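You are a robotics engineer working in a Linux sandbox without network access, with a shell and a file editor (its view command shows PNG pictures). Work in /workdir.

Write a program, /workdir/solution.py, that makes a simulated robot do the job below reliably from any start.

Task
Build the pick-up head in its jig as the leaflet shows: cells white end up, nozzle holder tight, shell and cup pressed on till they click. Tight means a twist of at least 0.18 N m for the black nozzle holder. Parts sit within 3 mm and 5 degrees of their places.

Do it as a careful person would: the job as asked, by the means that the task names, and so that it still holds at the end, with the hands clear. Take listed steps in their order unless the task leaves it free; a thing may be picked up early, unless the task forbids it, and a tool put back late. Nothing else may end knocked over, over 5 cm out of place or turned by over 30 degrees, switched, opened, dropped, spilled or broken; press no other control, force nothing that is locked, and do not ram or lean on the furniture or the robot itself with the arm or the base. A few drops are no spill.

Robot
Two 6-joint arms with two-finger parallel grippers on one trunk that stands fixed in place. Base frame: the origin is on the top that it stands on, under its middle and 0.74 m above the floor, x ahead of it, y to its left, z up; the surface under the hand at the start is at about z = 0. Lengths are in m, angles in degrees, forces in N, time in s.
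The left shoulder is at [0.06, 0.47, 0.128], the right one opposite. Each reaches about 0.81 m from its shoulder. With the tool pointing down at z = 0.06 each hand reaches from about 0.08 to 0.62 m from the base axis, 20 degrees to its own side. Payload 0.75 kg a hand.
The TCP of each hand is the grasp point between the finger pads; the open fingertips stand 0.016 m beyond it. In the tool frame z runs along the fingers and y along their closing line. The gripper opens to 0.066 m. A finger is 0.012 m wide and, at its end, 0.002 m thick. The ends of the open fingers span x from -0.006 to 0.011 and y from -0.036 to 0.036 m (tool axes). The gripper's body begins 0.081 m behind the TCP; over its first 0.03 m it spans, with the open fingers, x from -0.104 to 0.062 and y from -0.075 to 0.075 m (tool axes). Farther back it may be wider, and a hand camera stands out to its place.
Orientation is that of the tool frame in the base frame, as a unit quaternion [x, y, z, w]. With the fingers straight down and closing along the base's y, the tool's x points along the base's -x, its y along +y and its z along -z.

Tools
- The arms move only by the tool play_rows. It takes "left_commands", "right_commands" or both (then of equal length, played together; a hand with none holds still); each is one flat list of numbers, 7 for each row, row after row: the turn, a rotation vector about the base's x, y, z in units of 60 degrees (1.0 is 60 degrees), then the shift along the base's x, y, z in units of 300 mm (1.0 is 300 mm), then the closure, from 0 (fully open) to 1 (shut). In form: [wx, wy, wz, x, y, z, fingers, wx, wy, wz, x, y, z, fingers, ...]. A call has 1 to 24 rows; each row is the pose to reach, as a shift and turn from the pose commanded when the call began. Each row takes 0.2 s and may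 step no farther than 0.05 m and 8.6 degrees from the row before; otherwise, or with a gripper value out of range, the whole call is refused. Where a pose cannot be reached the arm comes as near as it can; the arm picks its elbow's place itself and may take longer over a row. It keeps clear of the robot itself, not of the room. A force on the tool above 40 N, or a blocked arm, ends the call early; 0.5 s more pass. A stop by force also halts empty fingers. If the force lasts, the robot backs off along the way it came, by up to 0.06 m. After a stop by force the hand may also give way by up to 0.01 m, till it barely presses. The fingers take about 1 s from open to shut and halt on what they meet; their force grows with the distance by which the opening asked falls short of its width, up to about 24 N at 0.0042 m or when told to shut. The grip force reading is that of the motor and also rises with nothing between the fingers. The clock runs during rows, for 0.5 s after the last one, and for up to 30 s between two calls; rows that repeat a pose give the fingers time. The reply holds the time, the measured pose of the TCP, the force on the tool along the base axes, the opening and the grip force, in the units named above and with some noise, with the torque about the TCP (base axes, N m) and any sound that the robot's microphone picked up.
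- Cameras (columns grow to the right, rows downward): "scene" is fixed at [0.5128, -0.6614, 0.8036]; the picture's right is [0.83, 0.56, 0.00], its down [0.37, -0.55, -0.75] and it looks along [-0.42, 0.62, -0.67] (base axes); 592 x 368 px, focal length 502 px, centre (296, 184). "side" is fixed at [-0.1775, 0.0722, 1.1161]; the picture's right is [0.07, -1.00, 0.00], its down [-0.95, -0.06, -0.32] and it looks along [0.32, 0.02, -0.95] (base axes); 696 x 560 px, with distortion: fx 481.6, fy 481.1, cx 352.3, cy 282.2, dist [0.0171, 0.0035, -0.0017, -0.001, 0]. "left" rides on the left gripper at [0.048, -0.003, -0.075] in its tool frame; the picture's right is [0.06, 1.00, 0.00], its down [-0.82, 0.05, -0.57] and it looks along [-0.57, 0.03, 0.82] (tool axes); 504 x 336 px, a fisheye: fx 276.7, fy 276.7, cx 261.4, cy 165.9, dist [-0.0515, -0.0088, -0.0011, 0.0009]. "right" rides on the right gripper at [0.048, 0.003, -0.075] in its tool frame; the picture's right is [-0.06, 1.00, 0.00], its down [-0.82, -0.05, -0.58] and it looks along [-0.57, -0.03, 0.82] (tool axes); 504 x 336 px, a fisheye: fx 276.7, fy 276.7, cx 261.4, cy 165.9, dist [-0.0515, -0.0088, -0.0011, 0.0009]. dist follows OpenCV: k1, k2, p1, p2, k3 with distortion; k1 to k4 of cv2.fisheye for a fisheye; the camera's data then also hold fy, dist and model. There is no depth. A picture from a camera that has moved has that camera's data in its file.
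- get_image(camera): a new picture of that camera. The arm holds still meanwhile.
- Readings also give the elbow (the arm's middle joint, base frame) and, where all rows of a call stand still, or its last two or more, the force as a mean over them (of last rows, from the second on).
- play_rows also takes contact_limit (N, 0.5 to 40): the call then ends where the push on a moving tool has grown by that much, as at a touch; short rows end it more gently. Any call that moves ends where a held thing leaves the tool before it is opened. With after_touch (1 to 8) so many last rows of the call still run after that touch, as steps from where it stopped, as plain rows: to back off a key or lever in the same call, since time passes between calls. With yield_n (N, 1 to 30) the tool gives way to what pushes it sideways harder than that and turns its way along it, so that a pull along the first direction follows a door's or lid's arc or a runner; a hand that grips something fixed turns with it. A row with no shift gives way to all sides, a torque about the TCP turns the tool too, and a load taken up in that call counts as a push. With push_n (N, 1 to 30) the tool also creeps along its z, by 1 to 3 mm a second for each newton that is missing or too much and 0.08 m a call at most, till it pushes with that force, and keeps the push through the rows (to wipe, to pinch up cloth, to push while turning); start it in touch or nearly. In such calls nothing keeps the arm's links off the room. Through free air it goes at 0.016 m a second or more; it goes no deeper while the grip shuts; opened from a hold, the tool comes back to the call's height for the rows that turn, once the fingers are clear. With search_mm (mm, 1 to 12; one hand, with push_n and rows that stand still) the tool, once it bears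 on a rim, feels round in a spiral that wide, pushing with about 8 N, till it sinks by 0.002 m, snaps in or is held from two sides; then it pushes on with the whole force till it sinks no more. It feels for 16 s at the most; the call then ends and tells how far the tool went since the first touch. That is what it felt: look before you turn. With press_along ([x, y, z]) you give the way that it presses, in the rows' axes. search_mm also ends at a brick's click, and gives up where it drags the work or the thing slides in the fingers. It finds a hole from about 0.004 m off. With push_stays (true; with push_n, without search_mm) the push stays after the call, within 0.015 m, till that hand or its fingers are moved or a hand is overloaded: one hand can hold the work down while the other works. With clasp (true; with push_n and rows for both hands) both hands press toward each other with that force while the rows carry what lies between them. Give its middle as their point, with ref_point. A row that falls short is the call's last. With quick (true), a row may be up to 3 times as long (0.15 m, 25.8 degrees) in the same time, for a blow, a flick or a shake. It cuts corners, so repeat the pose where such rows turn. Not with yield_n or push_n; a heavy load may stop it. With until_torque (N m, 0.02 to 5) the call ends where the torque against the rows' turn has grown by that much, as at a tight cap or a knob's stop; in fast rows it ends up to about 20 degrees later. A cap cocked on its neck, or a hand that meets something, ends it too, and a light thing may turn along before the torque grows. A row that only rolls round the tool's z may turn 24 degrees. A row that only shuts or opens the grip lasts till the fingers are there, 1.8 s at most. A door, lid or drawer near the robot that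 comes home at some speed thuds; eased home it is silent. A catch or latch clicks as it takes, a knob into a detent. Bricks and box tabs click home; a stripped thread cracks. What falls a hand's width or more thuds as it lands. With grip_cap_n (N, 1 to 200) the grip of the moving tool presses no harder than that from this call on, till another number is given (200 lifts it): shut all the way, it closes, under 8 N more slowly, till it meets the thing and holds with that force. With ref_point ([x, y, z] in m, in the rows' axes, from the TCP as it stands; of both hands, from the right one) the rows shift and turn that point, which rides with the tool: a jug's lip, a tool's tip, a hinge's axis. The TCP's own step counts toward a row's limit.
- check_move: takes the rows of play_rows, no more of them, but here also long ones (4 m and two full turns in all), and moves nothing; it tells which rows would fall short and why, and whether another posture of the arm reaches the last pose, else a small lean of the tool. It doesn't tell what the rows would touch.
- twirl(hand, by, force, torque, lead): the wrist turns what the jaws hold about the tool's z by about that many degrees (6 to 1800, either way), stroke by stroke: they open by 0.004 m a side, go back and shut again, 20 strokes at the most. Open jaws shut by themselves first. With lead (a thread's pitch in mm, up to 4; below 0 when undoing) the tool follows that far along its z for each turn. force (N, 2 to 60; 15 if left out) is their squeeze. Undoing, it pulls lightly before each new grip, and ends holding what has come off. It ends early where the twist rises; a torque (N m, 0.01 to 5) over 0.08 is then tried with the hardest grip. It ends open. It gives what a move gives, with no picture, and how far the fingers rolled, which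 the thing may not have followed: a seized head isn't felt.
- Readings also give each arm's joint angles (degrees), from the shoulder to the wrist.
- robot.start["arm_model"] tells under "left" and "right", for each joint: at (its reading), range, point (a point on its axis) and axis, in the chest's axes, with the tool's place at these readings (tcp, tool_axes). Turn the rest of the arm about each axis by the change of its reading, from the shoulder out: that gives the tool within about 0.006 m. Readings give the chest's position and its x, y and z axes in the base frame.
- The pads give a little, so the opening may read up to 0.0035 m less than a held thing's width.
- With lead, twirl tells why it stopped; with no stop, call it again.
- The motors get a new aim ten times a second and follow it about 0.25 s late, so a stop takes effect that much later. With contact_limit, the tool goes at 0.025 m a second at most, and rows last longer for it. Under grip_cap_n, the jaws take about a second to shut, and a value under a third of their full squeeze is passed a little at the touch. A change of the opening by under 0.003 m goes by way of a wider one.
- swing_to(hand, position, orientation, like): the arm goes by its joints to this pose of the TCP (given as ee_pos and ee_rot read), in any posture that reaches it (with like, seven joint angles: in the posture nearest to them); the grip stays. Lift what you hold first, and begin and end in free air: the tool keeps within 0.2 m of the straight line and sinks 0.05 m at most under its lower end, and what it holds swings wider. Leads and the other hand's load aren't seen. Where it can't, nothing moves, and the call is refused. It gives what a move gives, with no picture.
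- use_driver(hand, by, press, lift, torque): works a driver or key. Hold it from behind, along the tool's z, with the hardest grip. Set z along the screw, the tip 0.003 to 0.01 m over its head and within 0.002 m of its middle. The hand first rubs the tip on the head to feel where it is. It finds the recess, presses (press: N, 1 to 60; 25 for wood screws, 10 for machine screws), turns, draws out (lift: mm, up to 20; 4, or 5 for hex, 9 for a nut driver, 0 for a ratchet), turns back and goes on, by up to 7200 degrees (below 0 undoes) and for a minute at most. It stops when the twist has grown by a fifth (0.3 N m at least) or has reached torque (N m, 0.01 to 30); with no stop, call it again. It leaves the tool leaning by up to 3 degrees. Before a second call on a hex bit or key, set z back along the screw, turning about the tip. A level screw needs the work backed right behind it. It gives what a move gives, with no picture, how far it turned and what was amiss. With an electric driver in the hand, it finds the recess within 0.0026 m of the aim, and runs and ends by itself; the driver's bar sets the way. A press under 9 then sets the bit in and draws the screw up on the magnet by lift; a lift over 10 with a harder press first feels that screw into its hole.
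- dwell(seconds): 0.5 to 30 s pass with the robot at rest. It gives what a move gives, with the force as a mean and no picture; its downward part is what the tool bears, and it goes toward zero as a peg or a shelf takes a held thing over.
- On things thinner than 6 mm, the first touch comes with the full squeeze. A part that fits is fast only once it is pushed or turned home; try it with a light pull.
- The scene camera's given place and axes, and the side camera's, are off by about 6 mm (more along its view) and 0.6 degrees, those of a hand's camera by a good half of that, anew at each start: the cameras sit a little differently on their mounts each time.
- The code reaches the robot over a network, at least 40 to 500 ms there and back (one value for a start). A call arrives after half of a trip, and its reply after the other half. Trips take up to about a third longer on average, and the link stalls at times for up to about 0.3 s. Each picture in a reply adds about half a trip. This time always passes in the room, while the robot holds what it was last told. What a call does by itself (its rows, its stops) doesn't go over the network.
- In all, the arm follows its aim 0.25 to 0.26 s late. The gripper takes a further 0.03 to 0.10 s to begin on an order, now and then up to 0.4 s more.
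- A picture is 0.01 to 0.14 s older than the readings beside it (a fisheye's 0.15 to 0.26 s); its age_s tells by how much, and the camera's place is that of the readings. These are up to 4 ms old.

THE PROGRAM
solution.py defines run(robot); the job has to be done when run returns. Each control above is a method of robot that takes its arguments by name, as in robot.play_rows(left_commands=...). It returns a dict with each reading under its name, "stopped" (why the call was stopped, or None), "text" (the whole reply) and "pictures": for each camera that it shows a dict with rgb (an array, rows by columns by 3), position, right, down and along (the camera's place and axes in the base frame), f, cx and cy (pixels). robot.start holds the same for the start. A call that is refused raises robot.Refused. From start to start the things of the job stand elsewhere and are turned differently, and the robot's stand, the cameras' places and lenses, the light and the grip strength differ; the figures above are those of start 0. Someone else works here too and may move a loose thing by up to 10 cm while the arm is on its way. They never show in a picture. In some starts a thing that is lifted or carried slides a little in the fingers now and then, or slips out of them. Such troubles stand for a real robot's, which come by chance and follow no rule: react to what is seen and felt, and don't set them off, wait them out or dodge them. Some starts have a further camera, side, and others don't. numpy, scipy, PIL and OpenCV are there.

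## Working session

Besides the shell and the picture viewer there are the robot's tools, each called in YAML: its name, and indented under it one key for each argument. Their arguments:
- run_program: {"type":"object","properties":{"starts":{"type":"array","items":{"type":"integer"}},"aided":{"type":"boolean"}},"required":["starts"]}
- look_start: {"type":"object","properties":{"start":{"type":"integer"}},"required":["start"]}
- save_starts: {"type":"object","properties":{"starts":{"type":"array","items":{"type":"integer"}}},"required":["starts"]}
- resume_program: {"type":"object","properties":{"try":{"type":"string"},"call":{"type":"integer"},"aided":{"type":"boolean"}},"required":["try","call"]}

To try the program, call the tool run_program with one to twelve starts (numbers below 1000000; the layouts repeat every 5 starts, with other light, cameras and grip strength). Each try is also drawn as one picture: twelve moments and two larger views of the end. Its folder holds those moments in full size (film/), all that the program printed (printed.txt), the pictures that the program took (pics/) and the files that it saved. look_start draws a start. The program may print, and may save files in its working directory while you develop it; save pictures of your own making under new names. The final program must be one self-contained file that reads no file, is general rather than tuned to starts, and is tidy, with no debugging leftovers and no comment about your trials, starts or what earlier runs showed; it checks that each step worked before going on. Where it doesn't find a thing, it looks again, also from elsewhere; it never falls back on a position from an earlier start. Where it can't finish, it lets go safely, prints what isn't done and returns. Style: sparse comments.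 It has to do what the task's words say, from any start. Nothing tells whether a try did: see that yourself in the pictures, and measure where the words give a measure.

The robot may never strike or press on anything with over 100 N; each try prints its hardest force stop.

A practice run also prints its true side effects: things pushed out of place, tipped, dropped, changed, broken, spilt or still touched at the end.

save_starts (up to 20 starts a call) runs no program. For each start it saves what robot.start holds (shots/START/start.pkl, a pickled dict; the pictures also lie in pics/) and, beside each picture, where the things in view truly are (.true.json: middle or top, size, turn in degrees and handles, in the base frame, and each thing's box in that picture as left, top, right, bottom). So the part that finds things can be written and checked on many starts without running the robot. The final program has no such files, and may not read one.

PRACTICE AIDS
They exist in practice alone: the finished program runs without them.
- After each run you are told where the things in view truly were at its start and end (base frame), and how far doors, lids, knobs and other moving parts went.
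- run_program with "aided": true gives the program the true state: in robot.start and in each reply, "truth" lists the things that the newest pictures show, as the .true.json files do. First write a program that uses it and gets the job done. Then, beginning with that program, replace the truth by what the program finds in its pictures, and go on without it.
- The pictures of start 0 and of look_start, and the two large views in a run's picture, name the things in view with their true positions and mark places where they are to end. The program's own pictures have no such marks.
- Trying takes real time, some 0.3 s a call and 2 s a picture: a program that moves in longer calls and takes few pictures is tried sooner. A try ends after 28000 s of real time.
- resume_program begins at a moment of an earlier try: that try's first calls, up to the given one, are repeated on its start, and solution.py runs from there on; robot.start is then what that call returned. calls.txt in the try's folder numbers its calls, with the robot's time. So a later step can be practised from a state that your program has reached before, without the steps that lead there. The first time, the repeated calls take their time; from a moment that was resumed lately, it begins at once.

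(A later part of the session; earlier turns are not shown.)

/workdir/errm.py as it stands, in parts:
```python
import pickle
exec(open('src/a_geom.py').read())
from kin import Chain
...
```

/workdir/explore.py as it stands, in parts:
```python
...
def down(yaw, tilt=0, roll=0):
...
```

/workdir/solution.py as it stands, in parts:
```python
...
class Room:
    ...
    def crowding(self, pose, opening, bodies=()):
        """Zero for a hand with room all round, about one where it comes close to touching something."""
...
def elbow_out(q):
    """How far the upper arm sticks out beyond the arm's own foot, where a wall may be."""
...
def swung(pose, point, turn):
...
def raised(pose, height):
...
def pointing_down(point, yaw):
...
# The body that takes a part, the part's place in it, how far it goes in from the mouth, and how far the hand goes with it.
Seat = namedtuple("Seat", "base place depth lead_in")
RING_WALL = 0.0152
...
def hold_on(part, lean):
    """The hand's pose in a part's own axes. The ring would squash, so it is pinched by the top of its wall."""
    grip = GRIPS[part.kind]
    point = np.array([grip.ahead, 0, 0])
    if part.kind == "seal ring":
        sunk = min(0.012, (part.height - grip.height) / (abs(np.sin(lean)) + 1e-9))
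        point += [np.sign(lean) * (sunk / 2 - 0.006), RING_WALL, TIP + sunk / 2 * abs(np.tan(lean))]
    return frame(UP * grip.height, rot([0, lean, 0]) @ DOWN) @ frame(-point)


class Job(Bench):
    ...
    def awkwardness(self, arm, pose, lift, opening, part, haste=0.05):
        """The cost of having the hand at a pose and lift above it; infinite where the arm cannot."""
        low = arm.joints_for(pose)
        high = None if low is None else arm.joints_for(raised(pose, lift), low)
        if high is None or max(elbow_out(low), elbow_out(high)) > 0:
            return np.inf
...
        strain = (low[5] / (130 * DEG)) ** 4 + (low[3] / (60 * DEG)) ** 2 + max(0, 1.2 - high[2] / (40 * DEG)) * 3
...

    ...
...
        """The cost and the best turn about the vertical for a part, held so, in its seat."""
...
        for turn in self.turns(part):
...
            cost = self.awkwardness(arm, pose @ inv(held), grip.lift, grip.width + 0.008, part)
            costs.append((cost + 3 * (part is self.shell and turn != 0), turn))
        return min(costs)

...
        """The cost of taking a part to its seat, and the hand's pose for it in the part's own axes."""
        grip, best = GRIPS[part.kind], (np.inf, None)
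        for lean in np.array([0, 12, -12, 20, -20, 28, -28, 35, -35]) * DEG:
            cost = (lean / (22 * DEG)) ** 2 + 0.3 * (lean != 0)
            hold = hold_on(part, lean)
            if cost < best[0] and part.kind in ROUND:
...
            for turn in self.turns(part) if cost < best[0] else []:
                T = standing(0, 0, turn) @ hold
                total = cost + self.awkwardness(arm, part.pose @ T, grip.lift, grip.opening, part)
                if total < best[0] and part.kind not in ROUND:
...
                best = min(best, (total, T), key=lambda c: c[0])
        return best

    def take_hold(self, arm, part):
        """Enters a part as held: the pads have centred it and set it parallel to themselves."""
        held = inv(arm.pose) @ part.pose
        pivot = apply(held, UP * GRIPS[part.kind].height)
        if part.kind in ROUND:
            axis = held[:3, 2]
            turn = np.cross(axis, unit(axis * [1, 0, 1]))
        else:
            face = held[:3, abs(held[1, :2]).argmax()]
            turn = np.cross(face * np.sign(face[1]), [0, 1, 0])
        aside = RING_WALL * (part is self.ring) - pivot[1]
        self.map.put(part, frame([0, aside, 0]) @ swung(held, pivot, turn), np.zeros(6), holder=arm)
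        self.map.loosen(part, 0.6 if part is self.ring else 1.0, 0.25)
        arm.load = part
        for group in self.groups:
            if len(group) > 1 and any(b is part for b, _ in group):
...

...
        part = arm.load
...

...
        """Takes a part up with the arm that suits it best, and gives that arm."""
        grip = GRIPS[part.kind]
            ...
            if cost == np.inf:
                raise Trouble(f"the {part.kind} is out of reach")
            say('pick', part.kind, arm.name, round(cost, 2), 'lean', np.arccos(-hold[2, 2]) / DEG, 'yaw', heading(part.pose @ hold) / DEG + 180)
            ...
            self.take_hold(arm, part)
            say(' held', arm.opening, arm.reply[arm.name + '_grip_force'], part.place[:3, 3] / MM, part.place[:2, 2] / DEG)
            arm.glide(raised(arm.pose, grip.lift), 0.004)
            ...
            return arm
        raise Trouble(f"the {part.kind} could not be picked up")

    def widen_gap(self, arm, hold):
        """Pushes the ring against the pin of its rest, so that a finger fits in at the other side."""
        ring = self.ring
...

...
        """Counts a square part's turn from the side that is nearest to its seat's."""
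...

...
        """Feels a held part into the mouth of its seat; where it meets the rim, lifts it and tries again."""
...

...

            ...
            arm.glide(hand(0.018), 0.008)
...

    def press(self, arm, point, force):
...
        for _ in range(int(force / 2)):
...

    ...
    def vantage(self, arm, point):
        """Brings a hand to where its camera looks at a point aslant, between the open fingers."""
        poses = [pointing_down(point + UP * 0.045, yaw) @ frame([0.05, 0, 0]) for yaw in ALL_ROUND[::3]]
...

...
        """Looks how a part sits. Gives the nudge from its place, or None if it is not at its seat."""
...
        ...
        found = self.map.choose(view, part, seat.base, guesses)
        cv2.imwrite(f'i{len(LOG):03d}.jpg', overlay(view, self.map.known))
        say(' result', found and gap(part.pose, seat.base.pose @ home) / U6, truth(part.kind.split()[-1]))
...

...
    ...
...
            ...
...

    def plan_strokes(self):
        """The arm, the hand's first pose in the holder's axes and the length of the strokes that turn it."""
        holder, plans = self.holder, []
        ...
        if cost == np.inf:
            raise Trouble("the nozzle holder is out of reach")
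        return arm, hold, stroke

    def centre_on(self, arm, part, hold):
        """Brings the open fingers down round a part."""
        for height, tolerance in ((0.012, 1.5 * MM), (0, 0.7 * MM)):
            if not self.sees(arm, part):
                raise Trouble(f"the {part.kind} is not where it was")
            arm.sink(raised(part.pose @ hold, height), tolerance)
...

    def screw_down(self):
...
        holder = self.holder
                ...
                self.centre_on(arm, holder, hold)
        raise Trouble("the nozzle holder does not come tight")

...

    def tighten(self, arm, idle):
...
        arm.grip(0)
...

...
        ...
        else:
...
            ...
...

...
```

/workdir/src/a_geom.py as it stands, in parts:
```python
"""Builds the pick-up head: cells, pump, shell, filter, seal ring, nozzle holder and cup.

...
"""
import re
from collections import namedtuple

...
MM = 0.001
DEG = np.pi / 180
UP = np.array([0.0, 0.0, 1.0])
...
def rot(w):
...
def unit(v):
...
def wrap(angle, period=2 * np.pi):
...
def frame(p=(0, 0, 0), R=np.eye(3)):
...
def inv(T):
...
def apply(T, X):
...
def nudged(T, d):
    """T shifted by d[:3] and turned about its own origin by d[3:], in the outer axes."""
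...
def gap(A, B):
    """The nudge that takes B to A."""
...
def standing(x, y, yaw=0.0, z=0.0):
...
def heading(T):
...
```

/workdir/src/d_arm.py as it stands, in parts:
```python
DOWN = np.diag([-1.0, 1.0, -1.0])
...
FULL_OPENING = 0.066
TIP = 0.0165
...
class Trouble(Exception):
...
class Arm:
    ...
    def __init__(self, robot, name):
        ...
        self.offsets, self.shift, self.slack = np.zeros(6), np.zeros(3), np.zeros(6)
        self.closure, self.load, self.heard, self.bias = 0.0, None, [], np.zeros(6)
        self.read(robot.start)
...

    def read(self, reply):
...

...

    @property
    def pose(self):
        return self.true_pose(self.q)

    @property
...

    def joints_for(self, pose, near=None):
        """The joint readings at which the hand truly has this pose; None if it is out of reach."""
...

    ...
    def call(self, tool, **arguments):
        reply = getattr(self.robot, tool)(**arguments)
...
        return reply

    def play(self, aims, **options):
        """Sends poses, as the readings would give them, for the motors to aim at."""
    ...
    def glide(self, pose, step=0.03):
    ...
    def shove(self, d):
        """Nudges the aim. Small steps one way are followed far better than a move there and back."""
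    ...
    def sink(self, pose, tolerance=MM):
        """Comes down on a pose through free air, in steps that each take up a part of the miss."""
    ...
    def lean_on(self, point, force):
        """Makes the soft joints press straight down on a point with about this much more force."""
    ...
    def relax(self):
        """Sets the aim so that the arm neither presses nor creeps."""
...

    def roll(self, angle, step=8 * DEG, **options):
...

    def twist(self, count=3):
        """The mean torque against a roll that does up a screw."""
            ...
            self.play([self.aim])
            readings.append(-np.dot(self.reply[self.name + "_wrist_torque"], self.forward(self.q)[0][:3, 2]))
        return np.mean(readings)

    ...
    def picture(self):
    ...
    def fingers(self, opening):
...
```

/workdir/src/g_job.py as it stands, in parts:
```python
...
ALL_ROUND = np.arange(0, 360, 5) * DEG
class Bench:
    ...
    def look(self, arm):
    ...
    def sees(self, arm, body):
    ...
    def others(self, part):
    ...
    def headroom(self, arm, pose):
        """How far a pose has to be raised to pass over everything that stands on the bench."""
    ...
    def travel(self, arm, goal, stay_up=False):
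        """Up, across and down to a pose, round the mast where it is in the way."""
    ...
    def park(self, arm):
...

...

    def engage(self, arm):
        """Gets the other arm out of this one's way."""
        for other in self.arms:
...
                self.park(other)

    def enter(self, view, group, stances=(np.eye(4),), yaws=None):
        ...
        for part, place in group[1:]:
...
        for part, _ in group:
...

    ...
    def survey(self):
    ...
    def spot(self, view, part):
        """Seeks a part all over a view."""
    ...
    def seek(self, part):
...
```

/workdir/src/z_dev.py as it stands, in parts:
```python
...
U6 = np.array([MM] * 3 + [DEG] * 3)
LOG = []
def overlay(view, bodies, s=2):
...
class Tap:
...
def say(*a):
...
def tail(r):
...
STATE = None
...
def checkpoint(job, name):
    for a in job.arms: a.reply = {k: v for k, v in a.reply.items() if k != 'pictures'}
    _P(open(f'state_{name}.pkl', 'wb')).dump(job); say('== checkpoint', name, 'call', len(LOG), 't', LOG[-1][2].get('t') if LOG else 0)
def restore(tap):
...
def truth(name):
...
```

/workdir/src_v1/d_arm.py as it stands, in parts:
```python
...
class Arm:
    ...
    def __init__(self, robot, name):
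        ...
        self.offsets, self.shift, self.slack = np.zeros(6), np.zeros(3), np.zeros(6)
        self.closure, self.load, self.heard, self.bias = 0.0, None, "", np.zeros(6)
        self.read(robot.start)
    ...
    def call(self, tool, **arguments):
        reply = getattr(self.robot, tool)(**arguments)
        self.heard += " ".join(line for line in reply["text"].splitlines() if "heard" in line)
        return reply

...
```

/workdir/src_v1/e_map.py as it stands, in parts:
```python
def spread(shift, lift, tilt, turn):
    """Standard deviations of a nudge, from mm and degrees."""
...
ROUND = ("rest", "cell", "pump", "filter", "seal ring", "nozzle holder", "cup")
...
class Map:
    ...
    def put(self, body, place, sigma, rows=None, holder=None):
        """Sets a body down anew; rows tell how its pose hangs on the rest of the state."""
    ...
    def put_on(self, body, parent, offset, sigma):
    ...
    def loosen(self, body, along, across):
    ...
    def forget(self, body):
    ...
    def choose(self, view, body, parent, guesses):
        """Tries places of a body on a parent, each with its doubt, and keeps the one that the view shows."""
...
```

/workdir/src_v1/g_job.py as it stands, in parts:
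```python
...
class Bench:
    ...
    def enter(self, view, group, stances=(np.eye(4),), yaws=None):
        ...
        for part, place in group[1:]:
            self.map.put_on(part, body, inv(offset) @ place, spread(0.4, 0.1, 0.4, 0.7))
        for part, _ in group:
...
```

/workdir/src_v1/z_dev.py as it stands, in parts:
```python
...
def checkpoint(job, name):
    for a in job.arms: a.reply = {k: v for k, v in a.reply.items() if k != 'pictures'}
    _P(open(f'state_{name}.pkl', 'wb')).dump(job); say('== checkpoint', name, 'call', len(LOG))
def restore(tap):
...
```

```bash
cd /workdir && cp -r src src_v1 && python3 - <<'EOF'
s=open('src/d_arm.py').read()
a=s.index('    def roll('); b=s.index('    def twist(')
s=s[:a]+'''    def roll(self, angle, step=8 * DEG, **options):
        """Turns the hand about its own axis. False if that is stopped."""
        pieces = int(abs(angle) / (20 * step)) + 1
        count = int(abs(angle) / pieces / step) + 1
        turns = [standing(0, 0, angle / pieces * k / count) for k in range(1, count + 1)]
        return all(self.play([self.aim @ turn for turn in turns], **options) for _ in range(pieces))

'''+s[b:]
s=s.replace('''        self.heard += " ".join(line for line in reply["text"].splitlines() if "heard" in line)
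''','''        self.heard += re.findall("snap|click|pop|crack", " ".join(s for s in reply["text"].splitlines() if s.startswith("heard")))
''').replace('''0.0, None, "", np.zeros(6)''','''0.0, None, [], np.zeros(6)''')
s=s.replace('''    def joints_for(self''','''    @property
    def clicked(self):
        return self.heard[-1:] in (["snap"], ["click"])

    def joints_for(self''')
open('src/d_arm.py','w').write(s)
s=open('src/a_geom.py').read()
s=s.replace("from collections import namedtuple","import re\nfrom collections import namedtuple")
open('src/a_geom.py','w').write(s)
EOF
cat > src/h_job.py <<'EOF'


# Width between the pads, opening to come with, TCP height on the part and its axis ahead of the TCP, lift to clear,
# and the opening and the height at which the fingertips can push it down.
Grip = namedtuple("Grip", "width opening height ahead lift straddle top")
GRIPS = {"cell": Grip(0.014, 0.034, 0.043, 0.0025, 0.032, 0.002, 0.0492),
         "pump": Grip(0.0155, 0.034, 0.046, 0.002, 0.032, 0.008, 0.046),
         "shell": Grip(0.046, 0.066, 0.046, 0.0025, 0.045, 0.032, 0.0561),
         "filter": Grip(0.014, 0.034, 0.029, 0.004, 0.025, 0.002, 0.024),
         "seal ring": Grip(0.0045, 0.066, 0.0025, 0.005, 0.025, 0.028, 0.005),
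         "nozzle holder": Grip(0.032, 0.054, 0.024, 0.0, 0.05, 0.022, 0.022),
         "cup": Grip(0.0145, 0.034, 0.019, 0.004, 0.025, 0.011, 0.018)}
# The body that takes a part, the part's place in it, how far it goes in from the mouth, and how far the hand goes with it.
Seat = namedtuple("Seat", "base place depth lead_in")
RING_WALL = 0.0152
THREAD = 0.0055
TIGHT = 0.245
PECKS = np.array([[0, 0], [0, 0], [0, 0], [0.8, 0], [-0.8, 0], [0, 0.8], [0, -0.8], [0, 0],
                  [1.1, 1.1], [-1.1, -1.1], [1.1, -1.1], [-1.1, 1.1], [2, 0], [-2, 0], [0, 2], [0, -2]]) * MM


def seat_in(base, x, y, z, depth, lead_in):
    return Seat(base, frame(np.array([x, y, z]) * MM), depth * MM, lead_in * MM)


def hold_on(part, lean):
    """The hand's pose in a part's own axes. The ring would squash, so it is pinched by the top of its wall."""
    grip = GRIPS[part.kind]
    point = np.array([grip.ahead, 0, 0])
    if part.kind == "seal ring":
        sunk = min(0.012, (part.height - grip.height) / (abs(np.sin(lean)) + 1e-9))
        point += [np.sign(lean) * (sunk / 2 - 0.006), RING_WALL, TIP + sunk / 2 * abs(np.tan(lean))]
    return frame(UP * grip.height, rot([0, lean, 0]) @ DOWN) @ frame(-point)


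class Job(Bench):
    def __init__(self, robot):
        super().__init__(robot)
        plate, shell = self.plate, self.shell
        seats = [seat_in(plate, 9.6, 9.5, 6, 13.2, 8), seat_in(plate, 9.6, -9.5, 6, 13.2, 8), seat_in(plate, -9.4, 0, 6.2, 13, 7),
                 seat_in(plate, 0, 0, 12.2, 7, 6), seat_in(shell, 0, 0, 56, 14, 8), seat_in(shell, 0, 0, 56.1, 14, 3),
                 seat_in(shell, 0, 0, 61, 9, 5), seat_in(self.holder, 0, 0, 44.2, 6.8, 6)]
        self.seats, self.to_do = dict(zip(self.parts, seats)), list(self.parts)

    def home(self, part):
        return self.seats[part].base.pose @ self.seats[part].place

    def awkwardness(self, arm, pose, lift, opening, part, haste=0.05):
        """The cost of having the hand at a pose and lift above it; infinite where the arm cannot."""
        low = arm.joints_for(pose)
        high = None if low is None else arm.joints_for(raised(pose, lift), low)
        if high is None or max(elbow_out(low), elbow_out(high)) > 0:
            return np.inf
        near = [b for b in self.others(part) if part is not self.ring or b not in (self.rest, self.shell, self.filter)]
        strain = (low[5] / (130 * DEG)) ** 4 + (low[3] / (60 * DEG)) ** 2 + max(0, 1.2 - high[2] / (40 * DEG)) * 3
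        return 3 * self.room.crowding(pose, opening, near) + 0.3 * strain + haste * abs(low[5] - arm.q[5])

    def turns(self, part):
        return ALL_ROUND[::2 if part.kind in ROUND else 18]

    def best_turn(self, arm, part, held):
        """The cost and the best turn about the vertical for a part, held so, in its seat."""
        grip, seat, costs = GRIPS[part.kind], self.seats[part], []
        for turn in self.turns(part):
            pose = raised(self.home(part) @ standing(0, 0, turn), seat.depth - seat.lead_in)
            cost = self.awkwardness(arm, pose @ inv(held), grip.lift, grip.width + 0.008, part)
            costs.append((cost + 3 * (part is self.shell and turn != 0), turn))
        return min(costs)

    def plan_grasp(self, arm, part):
        """The cost of taking a part to its seat, and the hand's pose for it in the part's own axes."""
        grip, best = GRIPS[part.kind], (np.inf, None)
        for lean in np.array([0, 12, -12, 20, -20, 28, -28, 35, -35]) * DEG:
            cost = (lean / (22 * DEG)) ** 2 + 0.3 * (lean != 0)
            hold = hold_on(part, lean)
            if cost < best[0] and part.kind in ROUND:
                cost += self.best_turn(arm, part, inv(hold))[0]
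            for turn in self.turns(part) if cost < best[0] else []:
                T = standing(0, 0, turn) @ hold
                total = cost + self.awkwardness(arm, part.pose @ T, grip.lift, grip.opening, part)
                if total < best[0] and part.kind not in ROUND:
                    total += self.best_turn(arm, part, inv(T))[0]
                best = min(best, (total, T), key=lambda c: c[0])
        return best

    def take_hold(self, arm, part):
        """Enters a part as held: the pads have centred it and set it parallel to themselves."""
        held = inv(arm.pose) @ part.pose
        pivot = apply(held, UP * GRIPS[part.kind].height)
        if part.kind in ROUND:
            axis = held[:3, 2]
            turn = np.cross(axis, unit(axis * [1, 0, 1]))
        else:
            face = held[:3, abs(held[1, :2]).argmax()]
            turn = np.cross(face * np.sign(face[1]), [0, 1, 0])
        aside = RING_WALL * (part is self.ring) - pivot[1]
        self.map.put(part, frame([0, aside, 0]) @ swung(held, pivot, turn), np.zeros(6), holder=arm)
        self.map.loosen(part, 0.6 if part is self.ring else 1.0, 0.25)
        arm.load = part
        for group in self.groups:
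            if len(group) > 1 and any(b is part for b, _ in group):
                group[:] = [(b, offset) for b, offset in group if b is not part]
                for body, _ in group:
                    self.map.loosen(body, 1.5, 0.1)

    def check_load(self, arm):
        """Looks at what the hand holds, which may have slid or gone."""
        part = arm.load
        if abs(arm.opening - GRIPS[part.kind].width) > 0.004:
            raise Trouble(f"the {part.kind} is not between the fingers")
        self.map.loosen(part, 0.15, 0.03)
        self.look(arm)

    def fetch(self, part):
        """Takes a part up with the arm that suits it best, and gives that arm."""
        grip = GRIPS[part.kind]
        for _ in range(6):
            if part.place is None:
                self.seek(part)
            if part is self.shell:
                self.square_up(part)
            cost, hold, arm = min((self.plan_grasp(arm, part) + (arm,) for arm in self.arms), key=lambda p: p[0])
            if cost == np.inf:
                raise Trouble(f"the {part.kind} is out of reach")
            say('pick', part.kind, arm.name, round(cost, 2), 'lean', np.arccos(-hold[2, 2]) / DEG, 'yaw', heading(part.pose @ hold) / DEG + 180)
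            self.engage(arm)
            arm.closure = 1 - grip.opening / FULL_OPENING
            planned = part.pose
            self.travel(arm, raised(part.pose @ hold, grip.lift + 0.01), stay_up=True)
            view = self.look(arm)
            if (view.match.get(part) or 0) < 0.45:
                self.map.forget(part)
                self.spot(view, part)
                continue
            if np.linalg.norm(gap(part.pose, planned)[:3]) > 0.012:
                continue
            self.travel(arm, raised(part.pose @ hold, grip.lift))
            if not self.sees(arm, part):
                continue
            if part is self.ring:
                self.widen_gap(arm, hold)
            arm.sink(raised(part.pose @ hold, 0.01), 1.5 * MM)
            if not self.sees(arm, part):
                continue
            arm.sink(raised(part.pose @ hold, 0.004), 0.8 * MM)
            arm.sink(part.pose @ hold, 0.8 * MM)
            arm.grip(0)
            self.take_hold(arm, part)
            say(' held', arm.opening, arm.reply[arm.name + '_grip_force'], part.place[:3, 3] / MM, part.place[:2, 2] / DEG)
            arm.glide(raised(arm.pose, grip.lift), 0.004)
            self.check_load(arm)
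            return arm
        raise Trouble(f"the {part.kind} could not be picked up")

    def widen_gap(self, arm, hold):
        """Pushes the ring against the pin of its rest, so that a finger fits in at the other side."""
        ring = self.ring
        if ring.pose[2, 3] > 0.006:
            arm.sink(ring.pose @ hold @ frame([0, 0.0045, 0.003]), 2 * MM)
            arm.grip(0.043)
            ring.place = frame(-0.007 * arm.pose[:3, 1]) @ ring.place
            self.map.loosen(ring, 2, 0.1)
            arm.glide(raised(arm.pose, 0.035), 0.008)
            self.look(arm)
        arm.closure = 1 - 0.012 / FULL_OPENING
        arm.glide(raised(ring.pose @ hold, 0.022), 0.008)
        self.look(arm)

    def square_up(self, part):
        """Counts a square part's turn from the side that is nearest to its seat's."""
        turn = heading(inv(self.home(part)) @ part.pose)
        part.place = part.pose = part.pose @ standing(0, 0, wrap(turn, np.pi / 2) - turn)

    def insert(self, arm, part):
        """Feels a held part into the mouth of its seat; where it meets the rim, lifts it and tries again."""
        seat = self.seats[part]
        cost, turn = self.best_turn(arm, part, part.place)
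        say('insert', part.kind, round(cost, 2))

        def mouth(height=0.0):
            return raised(self.home(part) @ standing(0, 0, turn), seat.depth + height)

        def hand(height, aside=(0, 0)):
            return frame([*aside, 0]) @ mouth(height) @ inv(part.place)

        height = self.headroom(arm, hand(0))
        self.travel(arm, hand(0.01), stay_up=True)
        self.check_load(arm)
        for level in np.linspace(height, 0.022, int(height / 0.04) + 2)[1:]:
            arm.glide(hand(level), 0.008)
            self.check_load(arm)
        arm.heard = []
        for aside in PECKS:
            arm.sink(hand(0.012, aside), 1.5 * MM)
            self.check_load(arm)
            arm.sink(hand(0.004, aside), 0.9 * MM)
            free = arm.force[2]
            for _ in range(30):
                miss = gap(arm.pose @ part.place, mouth())[:3] - [*aside, 0]
                say('  step', miss / MM, arm.force, tail(arm.reply))
                if miss[2] < -seat.lead_in or arm.force[2] > free + 3:
                    break
                arm.shove(np.r_[-0.5 * miss[:2] * (miss[2] > -0.002), -0.0013, 0, 0, 0])
            if miss[2] < -min(0.5 * seat.lead_in, 0.004) or arm.clicked or part in (self.ring, self.holder, self.cup):
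                return
            self.map.loosen(part, 0.7, 0.1)
            arm.glide(hand(0.018), 0.008)
        raise Trouble(f"the {part.kind} does not go in")

    def press(self, arm, point, force):
        """Presses down, harder step by step, till something clicks or the force is reached."""
        for _ in range(int(force / 2)):
            if arm.clicked or arm.force[2] > force:
                break
            arm.lean_on(point, 3)
            say('  press', gap(arm.pose, frame(point))[:3] / MM, arm.force, tail(arm.reply))

    def release(self, arm, part):
        seat, turn = self.seats[part], heading(inv(self.home(part)) @ arm.pose @ part.place)
        arm.relax()
        arm.grip(arm.opening + min(0.008, arm.opening))
        arm.load = None
        turn -= 0 if part.kind in ROUND else wrap(turn, np.pi / 2)
        self.map.put_on(part, seat.base, seat.place @ standing(0, 0, turn), spread(0.4, 3, 0.7, 0.5))
        self.back_off(arm, GRIPS[part.kind].lift)

    def back_off(self, arm, lift):
        arm.glide(raised(arm.pose, lift), 0.006)
        arm.grip(FULL_OPENING)

    def vantage(self, arm, point):
        """Brings a hand to where its camera looks at a point aslant, between the open fingers."""
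        poses = [pointing_down(point + UP * 0.045, yaw) @ frame([0.05, 0, 0]) for yaw in ALL_ROUND[::3]]
        costs = [self.awkwardness(arm, pose, 0.01, FULL_OPENING, None) + abs(gap(pose, arm.pose)[5]) for pose in poses]
        arm.closure = 0.0
        self.travel(arm, poses[np.argmin(costs)])

    def inspect(self, arm, part):
        """Looks how a part sits. Gives the nudge from its place, or None if it is not at its seat."""
        seat = self.seats[part]
        home = seat.place @ standing(0, 0, heading(inv(self.home(part)) @ part.pose))
        guesses = [(raised(home, h), spread(0.3, 1.0, 0.5, 0.5)) for h in np.arange(0, seat.depth + 0.002, 0.003)]
        if part is self.ring:
            guesses += [(nudged(home, np.r_[0, 0, 0.0095, rot(UP * a)[:, 0] * 17 * DEG]), spread(0.7, 0.7, 4, 0.5)) for a in ALL_ROUND[::9]]
            guesses += [(raised(home, seat.depth), spread(2.5, 0.5, 3, 0.5))]
        self.vantage(arm, apply(seat.base.pose @ home, UP * part.height))
        self.map.forget(part)
        view = self.look(arm)
        found = self.map.choose(view, part, seat.base, guesses)
        cv2.imwrite(f'i{len(LOG):03d}.jpg', overlay(view, self.map.known))
        say(' result', found and gap(part.pose, seat.base.pose @ home) / U6, truth(part.kind.split()[-1]))
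        return gap(part.pose, seat.base.pose @ home) if found else None

    def push_down(self, part, force):
        """Presses a part into its seat with both fingertips, one of them on its high side."""
        grip, plans = GRIPS[part.kind], []
        slope = np.arctan2(part.pose[1, 2], part.pose[0, 2])
        for arm in self.arms:
            for turn in np.radians([90, -90, 70, -70, 110, -110, 45, -45, 135, -135]):
                pose = pointing_down(apply(self.home(part), UP * grip.top), slope + turn) @ frame([-0.005, 0, -TIP])
                cost = self.awkwardness(arm, pose, 0.04, grip.straddle, part)
                plans.append((cost + 2 * np.cos(turn) ** 2 + 2 * self.parked(arm), arm, inv(self.home(part)) @ pose))
        cost, arm, hold = min(plans, key=lambda p: p[0])
        say('push', part.kind, cost, arm.name, slope / DEG)
        high = max(gap(part.pose, self.home(part))[2], 0) + grip.straddle * np.hypot(*part.pose[:2, 2]) / 2
        self.engage(arm)
        arm.closure, arm.heard = 1 - grip.straddle / FULL_OPENING, []
        self.travel(arm, raised(self.home(part) @ hold, high + 0.025))
        self.look(arm)
        arm.sink(raised(self.home(part) @ hold, high + 0.005))
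        free = arm.force[2]
        for _ in range(20):
            miss = gap(arm.pose, self.home(part) @ hold)[:3]
            say('  step', miss / MM, arm.force, tail(arm.reply))
            if miss[2] < 0.003 * (part is self.ring) or arm.force[2] > free + 5 or arm.clicked:
                break
            arm.shove(np.r_[-0.5 * miss[:2], -0.002, 0, 0, 0])
        if miss[2] > 0.003 or part in (self.shell, self.cup):
            self.press(arm, apply(self.home(part), UP * grip.top), force)
        arm.relax()
        arm.grip(grip.straddle + 0.006 * (grip.straddle > 0.02))
        self.back_off(arm, 0.02 + part.height - grip.top + high)
        return arm

    def settle(self, arm, part):
        """Sees to it that a part that was let go sits in its place. False if it is not there."""
        clicks = part in (self.shell, self.cup)
        for force in (14, 22, 30, None):
            off = self.inspect(arm, part)
            if off is None:
                return False
            if off[2] < 0.002 + THREAD * (part is self.holder) and np.hypot(*off[3:5]) < 4 * DEG and (arm.clicked or not clicks):
                return True
            if force is None:
                raise Trouble(f"the {part.kind} does not go home")
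            arm = self.push_down(part, force)

    def plan_strokes(self):
        """The arm, the hand's first pose in the holder's axes and the length of the strokes that turn it."""
        holder, plans = self.holder, []
        holds = [pointing_down(UP * 0.0225, -yaw) for yaw in ALL_ROUND[::3]]
        for arm in self.arms:
            costs = np.tile([self.awkwardness(arm, holder.pose @ hold, 0.035, 0.046, holder, 0) for hold in holds], 2)
            for span in (4, 8, 12):
                plans += [(costs[k:k + span + 2].max() - 0.04 * span + 0.1 * self.parked(arm), arm, hold, span * 15 * DEG)
                          for k, hold in enumerate(holds)]
        cost, arm, hold, stroke = min(plans, key=lambda p: p[0])
        say('strokes', cost, arm.name, stroke / DEG)
        if cost == np.inf:
            raise Trouble("the nozzle holder is out of reach")
        return arm, hold, stroke

    def centre_on(self, arm, part, hold):
        """Brings the open fingers down round a part."""
        for height, tolerance in ((0.012, 1.5 * MM), (0, 0.7 * MM)):
            if not self.sees(arm, part):
                raise Trouble(f"the {part.kind} is not where it was")
            arm.sink(raised(part.pose @ hold, height), tolerance)
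        arm.relax()

    def screw_down(self):
        """Runs the holder down its thread in slow strokes and tightens it. Gives the arm that did it."""
        holder = self.holder
        arm, hold, stroke = self.plan_strokes()
        self.engage(arm)
        arm.closure, arm.heard = 1 - 0.046 / FULL_OPENING, []
        self.travel(arm, raised(holder.pose @ hold, 0.035))
        arm.roll(3 * DEG)
        idle = arm.twist(10)
        self.centre_on(arm, holder, hold)
        first = arm.q[5]
        for _ in range(int(5 * 2 * np.pi / stroke)):
            tight = self.stroke(arm, first - stroke, idle)
            arm.relax()
            arm.grip(0.046)
            if tight:
                self.back_off(arm, 0.045)
                return arm
            arm.roll(arm.q[5] - first)
            self.map.loosen(holder, 0.1, 0.5)
            self.look(arm)
            if np.linalg.norm(gap(arm.pose, holder.pose @ hold)[:2]) > 1.3 * MM:
                arm.glide(raised(holder.pose @ hold, 0.03), 0.008)
                self.centre_on(arm, holder, hold)
        raise Trouble("the nozzle holder does not come tight")

    def stroke(self, arm, end, idle):
        """Turns the holder with a light grip till the wrist is at this angle. True if it has come tight."""
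        arm.grip(0, 12)
        for _ in range(5):
            if arm.q[5] < end + 15 * DEG:
                break
            if not arm.roll(min(arm.q[5] - end, 50 * DEG), 2.7 * DEG, until_torque=0.09):
                arm.relax()
            say(' roll', arm.q[5] / DEG, gap(arm.pose, self.holder.pose)[:3] / MM, arm.force, arm.reply[arm.name + '_wrist_torque'][2], arm.opening, tail(arm.reply))
            if arm.twist(3) - idle > 0.085:
                return self.tighten(arm, idle)
        return False

    def tighten(self, arm, idle):
        """Turns on in small steps till the twist is well over what is asked, pressing so that the shell stays on."""
        arm.grip(0)
        arm.lean_on(arm.pose[:3, 3], 9)
        for step in range(18):
            twist = arm.twist(4) - idle
            if twist > TIGHT:
                twist = (twist + arm.twist(4) - idle) / 2
            say('  tighten', arm.q[5] / DEG, '%.3f' % twist, gap(arm.pose, self.holder.pose)[:3] / MM, arm.force, arm.heard)
            if twist > TIGHT or twist < 0.05 and step > 2:
                break
            arm.roll((1.2 if twist > 0.15 else 2) * DEG)
        if arm.heard[-1:] == ["pop"]:
            self.press(arm, arm.pose[:3, 3], 20)
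        return twist > TIGHT

    def mount(self, part):
        """Brings a part to its place and makes sure of it."""
        seat = self.seats[part]
        for _ in range(4):
            arm = self.fetch(part)
            self.insert(arm, part)
            if part in (self.shell, self.cup):
                self.press(arm, (arm.pose @ part.place)[:3, 3], 15)
            self.release(arm, part)
            if self.settle(arm, part):
                break
        else:
            raise Trouble(f"the {part.kind} does not stay in its place")
        if part is self.holder:
            checkpoint(self, 'screw')
            off = self.inspect(self.screw_down(), part)
            if off is None or off[2] > 0.002:
                raise Trouble("the nozzle holder is tight but not down on the ring")
        turn = heading(inv(self.home(part)) @ part.pose)
        turn -= 0 if part.kind in ROUND else wrap(turn, np.pi / 2)
        self.map.put_on(part, seat.base, seat.place @ standing(0, 0, turn), spread(0.15, 0.2, 0.1, 0.3))

    def build(self):
        while self.to_do:
            checkpoint(self, str(8 - len(self.to_do)))
            self.mount(self.to_do[0])
            self.to_do.pop(0)
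        for arm in self.arms:
            self.park(arm)
EOF
python3 - <<'EOF'
s=open('/workdir/src/g_job.py').read()
s=s.replace('''    def engage(self, arm):
        """Gets the other arm out of this one's way."""
        for other in self.arms:
            if other is not arm and np.linalg.norm(other.pose[:3, 3] - [0.28, 0.38 * other.side, 0.28]) > 0.06:
''','''    def parked(self, arm):
        return np.linalg.norm(arm.pose[:3, 3] - [0.28, 0.38 * arm.side, 0.28]) < 0.06

    def engage(self, arm):
        """Gets the other arm out of this one's way."""
        for other in self.arms:
            if other is not arm and not self.parked(other):
''')
s=s.replace('''            self.map.put_on(part, body, inv(offset) @ place, spread(0.4, 0.1, 0.4, 0.7))''','''            self.map.put_on(part, body, inv(offset) @ place, spread(0.4, 0.1, 0.03 if part is self.plate else 0.4, 0.7))''')
open('/workdir/src/g_job.py','w').write(s)
s=open('/workdir/src/z_dev.py').read()
s=s.replace("say('== checkpoint', name, 'call', len(LOG))","say('== checkpoint', name, 'call', len(LOG), 't', LOG[-1][2].get('t') if LOG else 0)")
open('/workdir/src/z_dev.py','w').write(s)
EOF
cat > x_all.py <<'EOF'
def run(robot):
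    tap = Tap(robot)
    try:
        if STATE: job = restore(tap)
        else:
            job = Job(tap); job.survey()
        job.build()
        print('done')
    except Trouble as e:
        print('TROUBLE', e); say('TROUBLE', e)
        for arm in job.arms: arm.picture()
    finally: pickle.dump((robot.start, LOG), open('log.pkl', 'wb'))
EOF
python3 build.py x_all.py; python3 -c "import ast;ast.parse(open('solution.py').read())"; grep -n "loosen(body, 0.05" src/e_map.py
```

```text
203:                self.loosen(body, 0.05, 0.005)
```

run_program:
  starts: [0,1]
  aided: true

```text
start 0: the program ran to its end; ended at 681 s after 489 calls; force stops 0; side effects: none; picture: runs/031_start0/film.png
truly, at the start (base frame, m): purple cell middle [0.015, 0.256, 0.029], turned 103.0 degrees; purple cell middle [0.026, 0.212, 0.029], turned 103.0 degrees; small air pump middle [0.036, 0.168, 0.03], turned 103.0 degrees; yellow filter middle [0.046, 0.124, 0.016], turned 103.0 degrees; green seal ring middle [0.171, -0.023, 0.015], turned 82.0 degrees; white shell middle [0.164, 0.212, 0.035], turned -95.0 degrees; black nozzle holder middle [0.117, -0.131, 0.026], turned 128.0 degrees; red suction cup middle [0.211, -0.146, 0.009], turned 115.0 degrees; leaflet middle [0.439, -0.53, 0.133], turned -90.0 degrees; white sample box right lid wing middle [0.201, -0.499, 0.002], turned to 0.0 degrees (shut 90.0, open 0.0); white sample box right back ear middle [0.212, -0.6, 0.002], turned to 0.0 degrees (shut 90.0, open 0.0); white sample box right side middle [0.212, -0.702, 0.002], turned to -0.0 degrees (shut 90.0, open 0.0); white sample box lid middle [0.1, -0.502, 0.002], turned to -0.0 degrees (shut 90.0, open 0.0); white sample box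 lid flap middle [0.1, -0.41, 0.002], turned to 0.0 degrees (shut 90.0, open 0.0); white sample box back wall middle [0.1, -0.599, 0.002], turned to -0.0 degrees (shut 90.0, open 0.0); grey end plate middle [0.14, 0.09, 0.018], turned -90.0 degrees
truly, at the end (base frame, m): purple cell middle [0.149, 0.08, 0.039], turned 129.0 degrees; purple cell middle [0.149, 0.099, 0.039], turned 122.0 degrees; small air pump middle [0.13, 0.09, 0.04], turned 32.0 degrees; yellow filter middle [0.139, 0.089, 0.088], turned 137.0 degrees; green seal ring middle [0.137, 0.088, 0.088], turned 89.0 degrees; white shell middle [0.14, 0.09, 0.055], turned -90.0 degrees; black nozzle holder middle [0.117, -0.131, 0.026], turned 128.0 degrees; red suction cup middle [0.211, -0.146, 0.009], turned 115.0 degrees; grey end plate middle [0.14, 0.09, 0.018], turned -90.0 degrees; parts block middle [0.03, 0.191, 0.007], turned -77.0 degrees; seal rest middle [0.164, -0.025, 0.008], turned -98.0 degrees; leaflet middle [0.439, -0.53, 0.133], turned -90.0 degrees; white sample box right lid wing middle [0.201, -0.499, 0.002], turned to 0.0 degrees (shut 90.0, open 0.0); white sample box lid flap middle [0.1, -0.41, 0.002], turned to 0.0 degrees (shut 90.0, open 0.0); leaflet middle [0.425, -0.046, 0.133], turned -83.0 degrees; white sample box lid middle [0.1, -0.502, 0.002], turned to -0.0 degrees (shut 90.0, open 0.0)
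truly, parts that move: white sample box right lid wing turns from 90 (shut) to 0 (open) degrees: 0 at the start, 0 to 0 on the way, 0 at the end; white sample box right back ear turns from 90 (shut) to 0 (open) degrees: 0 at the start, 0 to 0 on the way, 0 at the end; white sample box right side turns from 90 (shut) to 0 (open) degrees: -0 at the start, -0 to -0 on the way, -0 at the end; white sample box lid turns from 90 (shut) to 0 (open) degrees: -0 at the start, -0 to -0 on the way, -0 at the end; white sample box lid flap turns from 90 (shut) to 0 (open) degrees: 0 at the start, 0 to 0 on the way, 0 at the end; white sample box back wall turns from 90 (shut) to 0 (open) degrees: -0 at the start, -0 to -0 on the way, -0 at the end; white sample box left back ear turns from 90 (shut) to 0 (open) degrees: 0 at the start, 0 to 0 on the way, 0 at the end
TROUBLE the seal ring does not go home

start 1: the program ran to its end; ended at 352 s after 207 calls; force stops 0; side effects: none; picture: runs/031_start1/film.png
truly, at the start (base frame, m): purple cell middle [0.064, 0.304, 0.029], turned 87.0 degrees; purple cell middle [0.061, 0.259, 0.029], turned 87.0 degrees; small air pump middle [0.058, 0.214, 0.03], turned 87.0 degrees; yellow filter middle [0.056, 0.169, 0.016], turned 87.0 degrees; green seal ring middle [0.131, -0.076, 0.015], turned 74.0 degrees; white shell middle [0.243, 0.225, 0.035], turned -88.0 degrees; black nozzle holder middle [0.039, -0.076, 0.026], turned 95.0 degrees; red suction cup middle [0.109, -0.152, 0.009], turned 117.0 degrees; leaflet middle [0.389, -0.58, 0.133], turned -90.0 degrees; white sample box right lid wing middle [0.151, -0.549, 0.002], turned to 0.0 degrees (shut 90.0, open 0.0); white sample box right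 back ear middle [0.162, -0.65, 0.002], turned to 0.0 degrees (shut 90.0, open 0.0); white sample box lid middle [0.05, -0.552, 0.002], turned to -0.0 degrees (shut 90.0, open 0.0); white sample box back wall middle [0.05, -0.649, 0.002], turned to -0.0 degrees (shut 90.0, open 0.0)
truly, at the end (base frame, m): purple cell middle [0.1, 0.03, 0.039], turned 101.0 degrees; purple cell middle [0.1, 0.049, 0.039], turned 90.0 degrees; small air pump middle [0.081, 0.039, 0.04], turned 179.0 degrees; yellow filter middle [0.056, 0.17, 0.016], turned 87.0 degrees; green seal ring middle [0.131, -0.076, 0.015], turned 74.0 degrees; white shell middle [0.243, 0.225, 0.035], turned -88.0 degrees; black nozzle holder middle [0.039, -0.076, 0.026], turned 95.0 degrees; red suction cup middle [0.109, -0.152, 0.009], turned 117.0 degrees; leaflet middle [0.313, -0.055, 0.133], turned -100.0 degrees; seal rest middle [0.131, -0.076, 0.008], turned -106.0 degrees; grey end plate middle [0.09, 0.04, 0.018], turned -90.0 degrees; parts block middle [0.06, 0.237, 0.007], turned -93.0 degrees
truly, parts that move: white sample box right lid wing turns from 90 (shut) to 0 (open) degrees: 0 at the start, 0 to 0 on the way, 0 at the end; white sample box right back ear turns from 90 (shut) to 0 (open) degrees: 0 at the start, 0 to 0 on the way, 0 at the end; white sample box lid turns from 90 (shut) to 0 (open) degrees: -0 at the start, -0 to -0 on the way, -0 at the end; white sample box back wall turns from 90 (shut) to 0 (open) degrees: -0 at the start, -0 to -0 on the way, -0 at the end; white sample box right side turns from 90 (shut) to 0 (open) degrees: -0 at the start, -0 to -0 on the way, -0 at the end
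TROUBLE the pump is nowhere to be seen
```

```bash
cd /workdir; grep -v "sink\|look" runs/031_start0/say.txt | cut -c1-160 | sed 's/None |//g; s/  */ /g' | awk '/ step/{l=$0;n++;next}{if(n){print l, "("n")"; n=0}; print}'; echo; echo ======; grep -v "sink\|look" runs/031_start1/say.txt | cut -c1-160 | sed 's/None |//g; s/  */ /g' | awk '/ step/{l=$0;n++;next}{if(n){print l, "("n")"; n=0}; print}'; ls runs/031_start0/i*.jpg runs/031_start1/i*.jpg
```

```text
== checkpoint 0 call 32 t 59.7
pick cell left 0.01 lean 0.0 yaw 252.81809563216473
 held 0.0132 23.6 [ 2.66 0. 43.6 ] [-0.07 -0. ]
insert cell 0.0
 step [-0.55 -0.68 -8.6 ] [ 1.5 -1.5 2.1]  (10)
 merits [0.74 0.73 0.36 0.39 0.41 0.4 ]
 result [-0.23 -0.02 0.2 0.15 -0.41 0. ] [([0.015, 0.256, 0.029], 0), ([0.149, 0.099, 0.039], 0)]
== checkpoint 1 call 86 t None
pick cell left 0.62 lean 11.999999999999986 yaw 242.67628731735027
 held 0.013 24.3 [-6.73 -0. 41.92] [12.05 0. ]
insert cell 0.01
 step [ 0.35 1.11 -9.51] [ 0.6 -1.7 0.8]  (12)
 merits [0.49 0.53 0. 0. 0. 0. ]
 result [ 0.08 0.22 0.93 -0.51 0.18 -0. ] [([0.15, 0.081, 0.039], 0), ([0.149, 0.099, 0.039], 0)]
== checkpoint 2 call 136 t None
pick pump left 1.08 lean 0.0 yaw 252.79653729552973
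 held 0.0147 23.8 [ 2.87 -0. 46.28] [-0.08 0. ]
insert pump 1.56
 step [ 0.14 1.28 -8.6 ] [ 0.9 -2.6 2.6]  (18)
 merits [0.48 0.5 0.5 0.26 0. ]
 result [ 0.13 -0.12 1.79 0.14 0.26 0. ] [([0.13, 0.091, 0.04], 0)]
== checkpoint 3 call 210 t None
pick shell left 0.16 lean 0.0 yaw 265.021973025415
 held 0.045 24.0 [ 1.93 -0. 45.44] [0.2 0. ]
insert shell 0.01
 step [-0.01 -0.31 -5.35] [ 0.1 -0.7 4.7]  (22)
 press [-0.32 -2.48 57.13] [ 0.8 -1.5 8.7] heard: snap
 merits [0.77 0.76 0.73 0.61]
 result [ 0.22 -0.05 0.72 0.27 -0.02 -0.13] [([0.14, 0.09, 0.055], 0)]
== checkpoint 4 call 300 t None
pick filter left 0.92 lean 0.0 yaw 272.7807911232327
 held 0.0127 24.5 [ 4.1 -0. 26.53] [0.04 0. ]
insert filter 0.92
 step [ 0.35 -0.36 -8.71] [ 0.1 -0.7 1.6]  (11)
 merits [0.61 0.61 0.32 0.29 0.23 0.34]
 result [ 0.16 0.14 -0.67 -0.15 0.13 0. ] [([0.14, 0.091, 0.088], 0)]
== checkpoint 5 call 352 t None
pick seal ring left 0.01 lean 0.0 yaw 281.23189229502975
 held 0.0055 24.3 [ 5.14 15.2 18.25] [-0.04 -0. ]
insert seal ring 0.0
 step [ 0.04 -0.96 -0.85] [ 0.1 -2.4 10. ]  (6)
 merits [0. 0. 0. 0. 0. 0. 0. 0. 0. 0. 0. 0.24 0.79 0.79 0. ]
 result [ -0.35 -0.42 9.74 12.24 -30.6 -1.98] [([0.138, 0.089, 0.088], 33)]
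push seal ring 0.006879536434128736 left -158.32698253167217
 step [-0.07 -0.48 2.91] [ 0. -1. 9.1]  (12)
 merits [0. 0. 0. 0. 0. 0. 0.28 0. 0. 0. 0. 0.22 0.54 0.75 0.24]
 result [ -0.7 -0.72 9.94 13.57 -29.32 1.48] [([0.138, 0.089, 0.088], 33)]
push seal ring 0.011070364555811353 left -153.47904630792544
 step [-0.07 0.13 3.23] [0.1 2.8 7.8]  (12)
 press [ 2.2 -4.74 19.49] [0.5 2.2 8.3] 
 press [ 2.19 -4.75 19.27] [-0.4 2. 13.7] 
 press [ 2.24 -5.1 19.34] [-0.5 4.1 16. ] 
 press [ 2.34 -5. 19.24] [ 0. 2. 19.2] 
 press [ 2.24 -5. 19.24] [ 0.5 3.9 20.8] 
 press [ 2.34 -4.79 19.03] [ 0.7 1.7 23.1] 
 merits [0. 0. 0. 0. 0. 0. 0.22 0. 0.17 0. 0. 0.2 0.4 0.7 0. ]
 result [ -1.08 -1.11 10.01 14.33 -29.39 1.42] [([0.137, 0.088, 0.088], 34)]
push seal ring 0.005860137277208435 left -152.3996852131305
 step [ 0.07 -1.13 3.15] [ 0.4 -3.2 11.4]  (13)
 press [ 2.3 -5.47 19.58] [ 0.8 -0.7 13.7] 
 press [ 2.32 -5.48 19.61] [-0.3 3.9 15. ] 
 press [ 2.43 -5.48 19.51] [ 1. 0.5 20.4] 
 press [ 2.45 -5.49 19.54] [-0.9 2.7 18.3] 
 press [ 2.45 -5.49 19.44] [ 0.7 -0.2 25.1] 
 press [ 2.45 -5.39 19.44] [-0.4 1.4 26.5] 
 press [ 2.35 -5.51 19.44] [-0.4 2.6 27.1] 
 press [ 2.35 -5.39 19.43] [-0.3 2.6 29.5] 
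 press [ 2.45 -5.39 19.43] [ 0.1 1.7 33.4] 
 merits [0. 0.25 0.21 0. 0. 0. 0.31 0. 0.18 0. 0.23 0.16 0.42 0.78 0.18]
 result [ -0.87 -1.06 9.96 15.96 -28.55 1.17] [([0.137, 0.088, 0.088], 34)]
TROUBLE the seal ring does not go home

======
== checkpoint 0 call 30 t 60.7
pick cell left 0.6 lean 11.999999999999986 yaw 266.7082498049771
 held 0.013 32.6 [-6.97 0. 41.58] [11.92 -0. ]
insert cell 0.0
 step [ 0. 0.07 -8.16] [-0.3 -0.6 1.9]  (10)
 merits [0.75 0.79 0.76 0.38 0.39 0.37]
 result [-0.01 0.26 0.97 -0.49 -0.22 -0. ] [([0.064, 0.305, 0.029], 0), ([0.1, 0.05, 0.039], 0)]
== checkpoint 1 call 72 t None
pick cell left 1.24 lean 19.999999999999993 yaw 256.7668278849485
 held 0.013 33.0 [-12.5 -0. 40.72] [19.63 0. ]
insert cell 0.13
 step [ 0.05 0.09 -9.37] [-0.8 1.2 1.5]  (17)
 merits [0.6 0.57 0. 0. 0. 0. ]
 result [ 0.1 -0.02 0.27 0.05 0.21 -0. ] [([0.1, 0.03, 0.039], 0), ([0.1, 0.049, 0.039], 0)]
== checkpoint 2 call 134 t None
pick pump left 1.12 lean 0.0 yaw 266.9199366451428
 held 0.0145 33.1 [ 1.05 -0. 45.18] [0.2 0. ]
insert pump 1.55
 step [-0.08 -0.55 -7.08] [-0.3 -0.5 1.5]  (11)
 merits [0. 0. 0. 0. 0.]
 result False [([0.081, 0.039, 0.04], 0)]
TROUBLE the pump is nowhere to be seen
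runs/031_start0/i086.jpg
runs/031_start0/i136.jpg
runs/031_start0/i210.jpg
runs/031_start0/i300.jpg
runs/031_start0/i352.jpg
runs/031_start0/i397.jpg
runs/031_start0/i422.jpg
runs/031_start0/i453.jpg
runs/031_start0/i487.jpg
runs/031_start1/i072.jpg
runs/031_start1/i134.jpg
runs/031_start1/i180.jpg
```

```bash
cd /workdir && python3 mont.py v/a.png 2 0.75 runs/031_start0/i136.jpg runs/031_start0/i210.jpg runs/031_start1/i180.jpg runs/031_start0/i397.jpg runs/031_start0/i422.jpg runs/031_start0/i487.jpg
```

```text
(no output)
```

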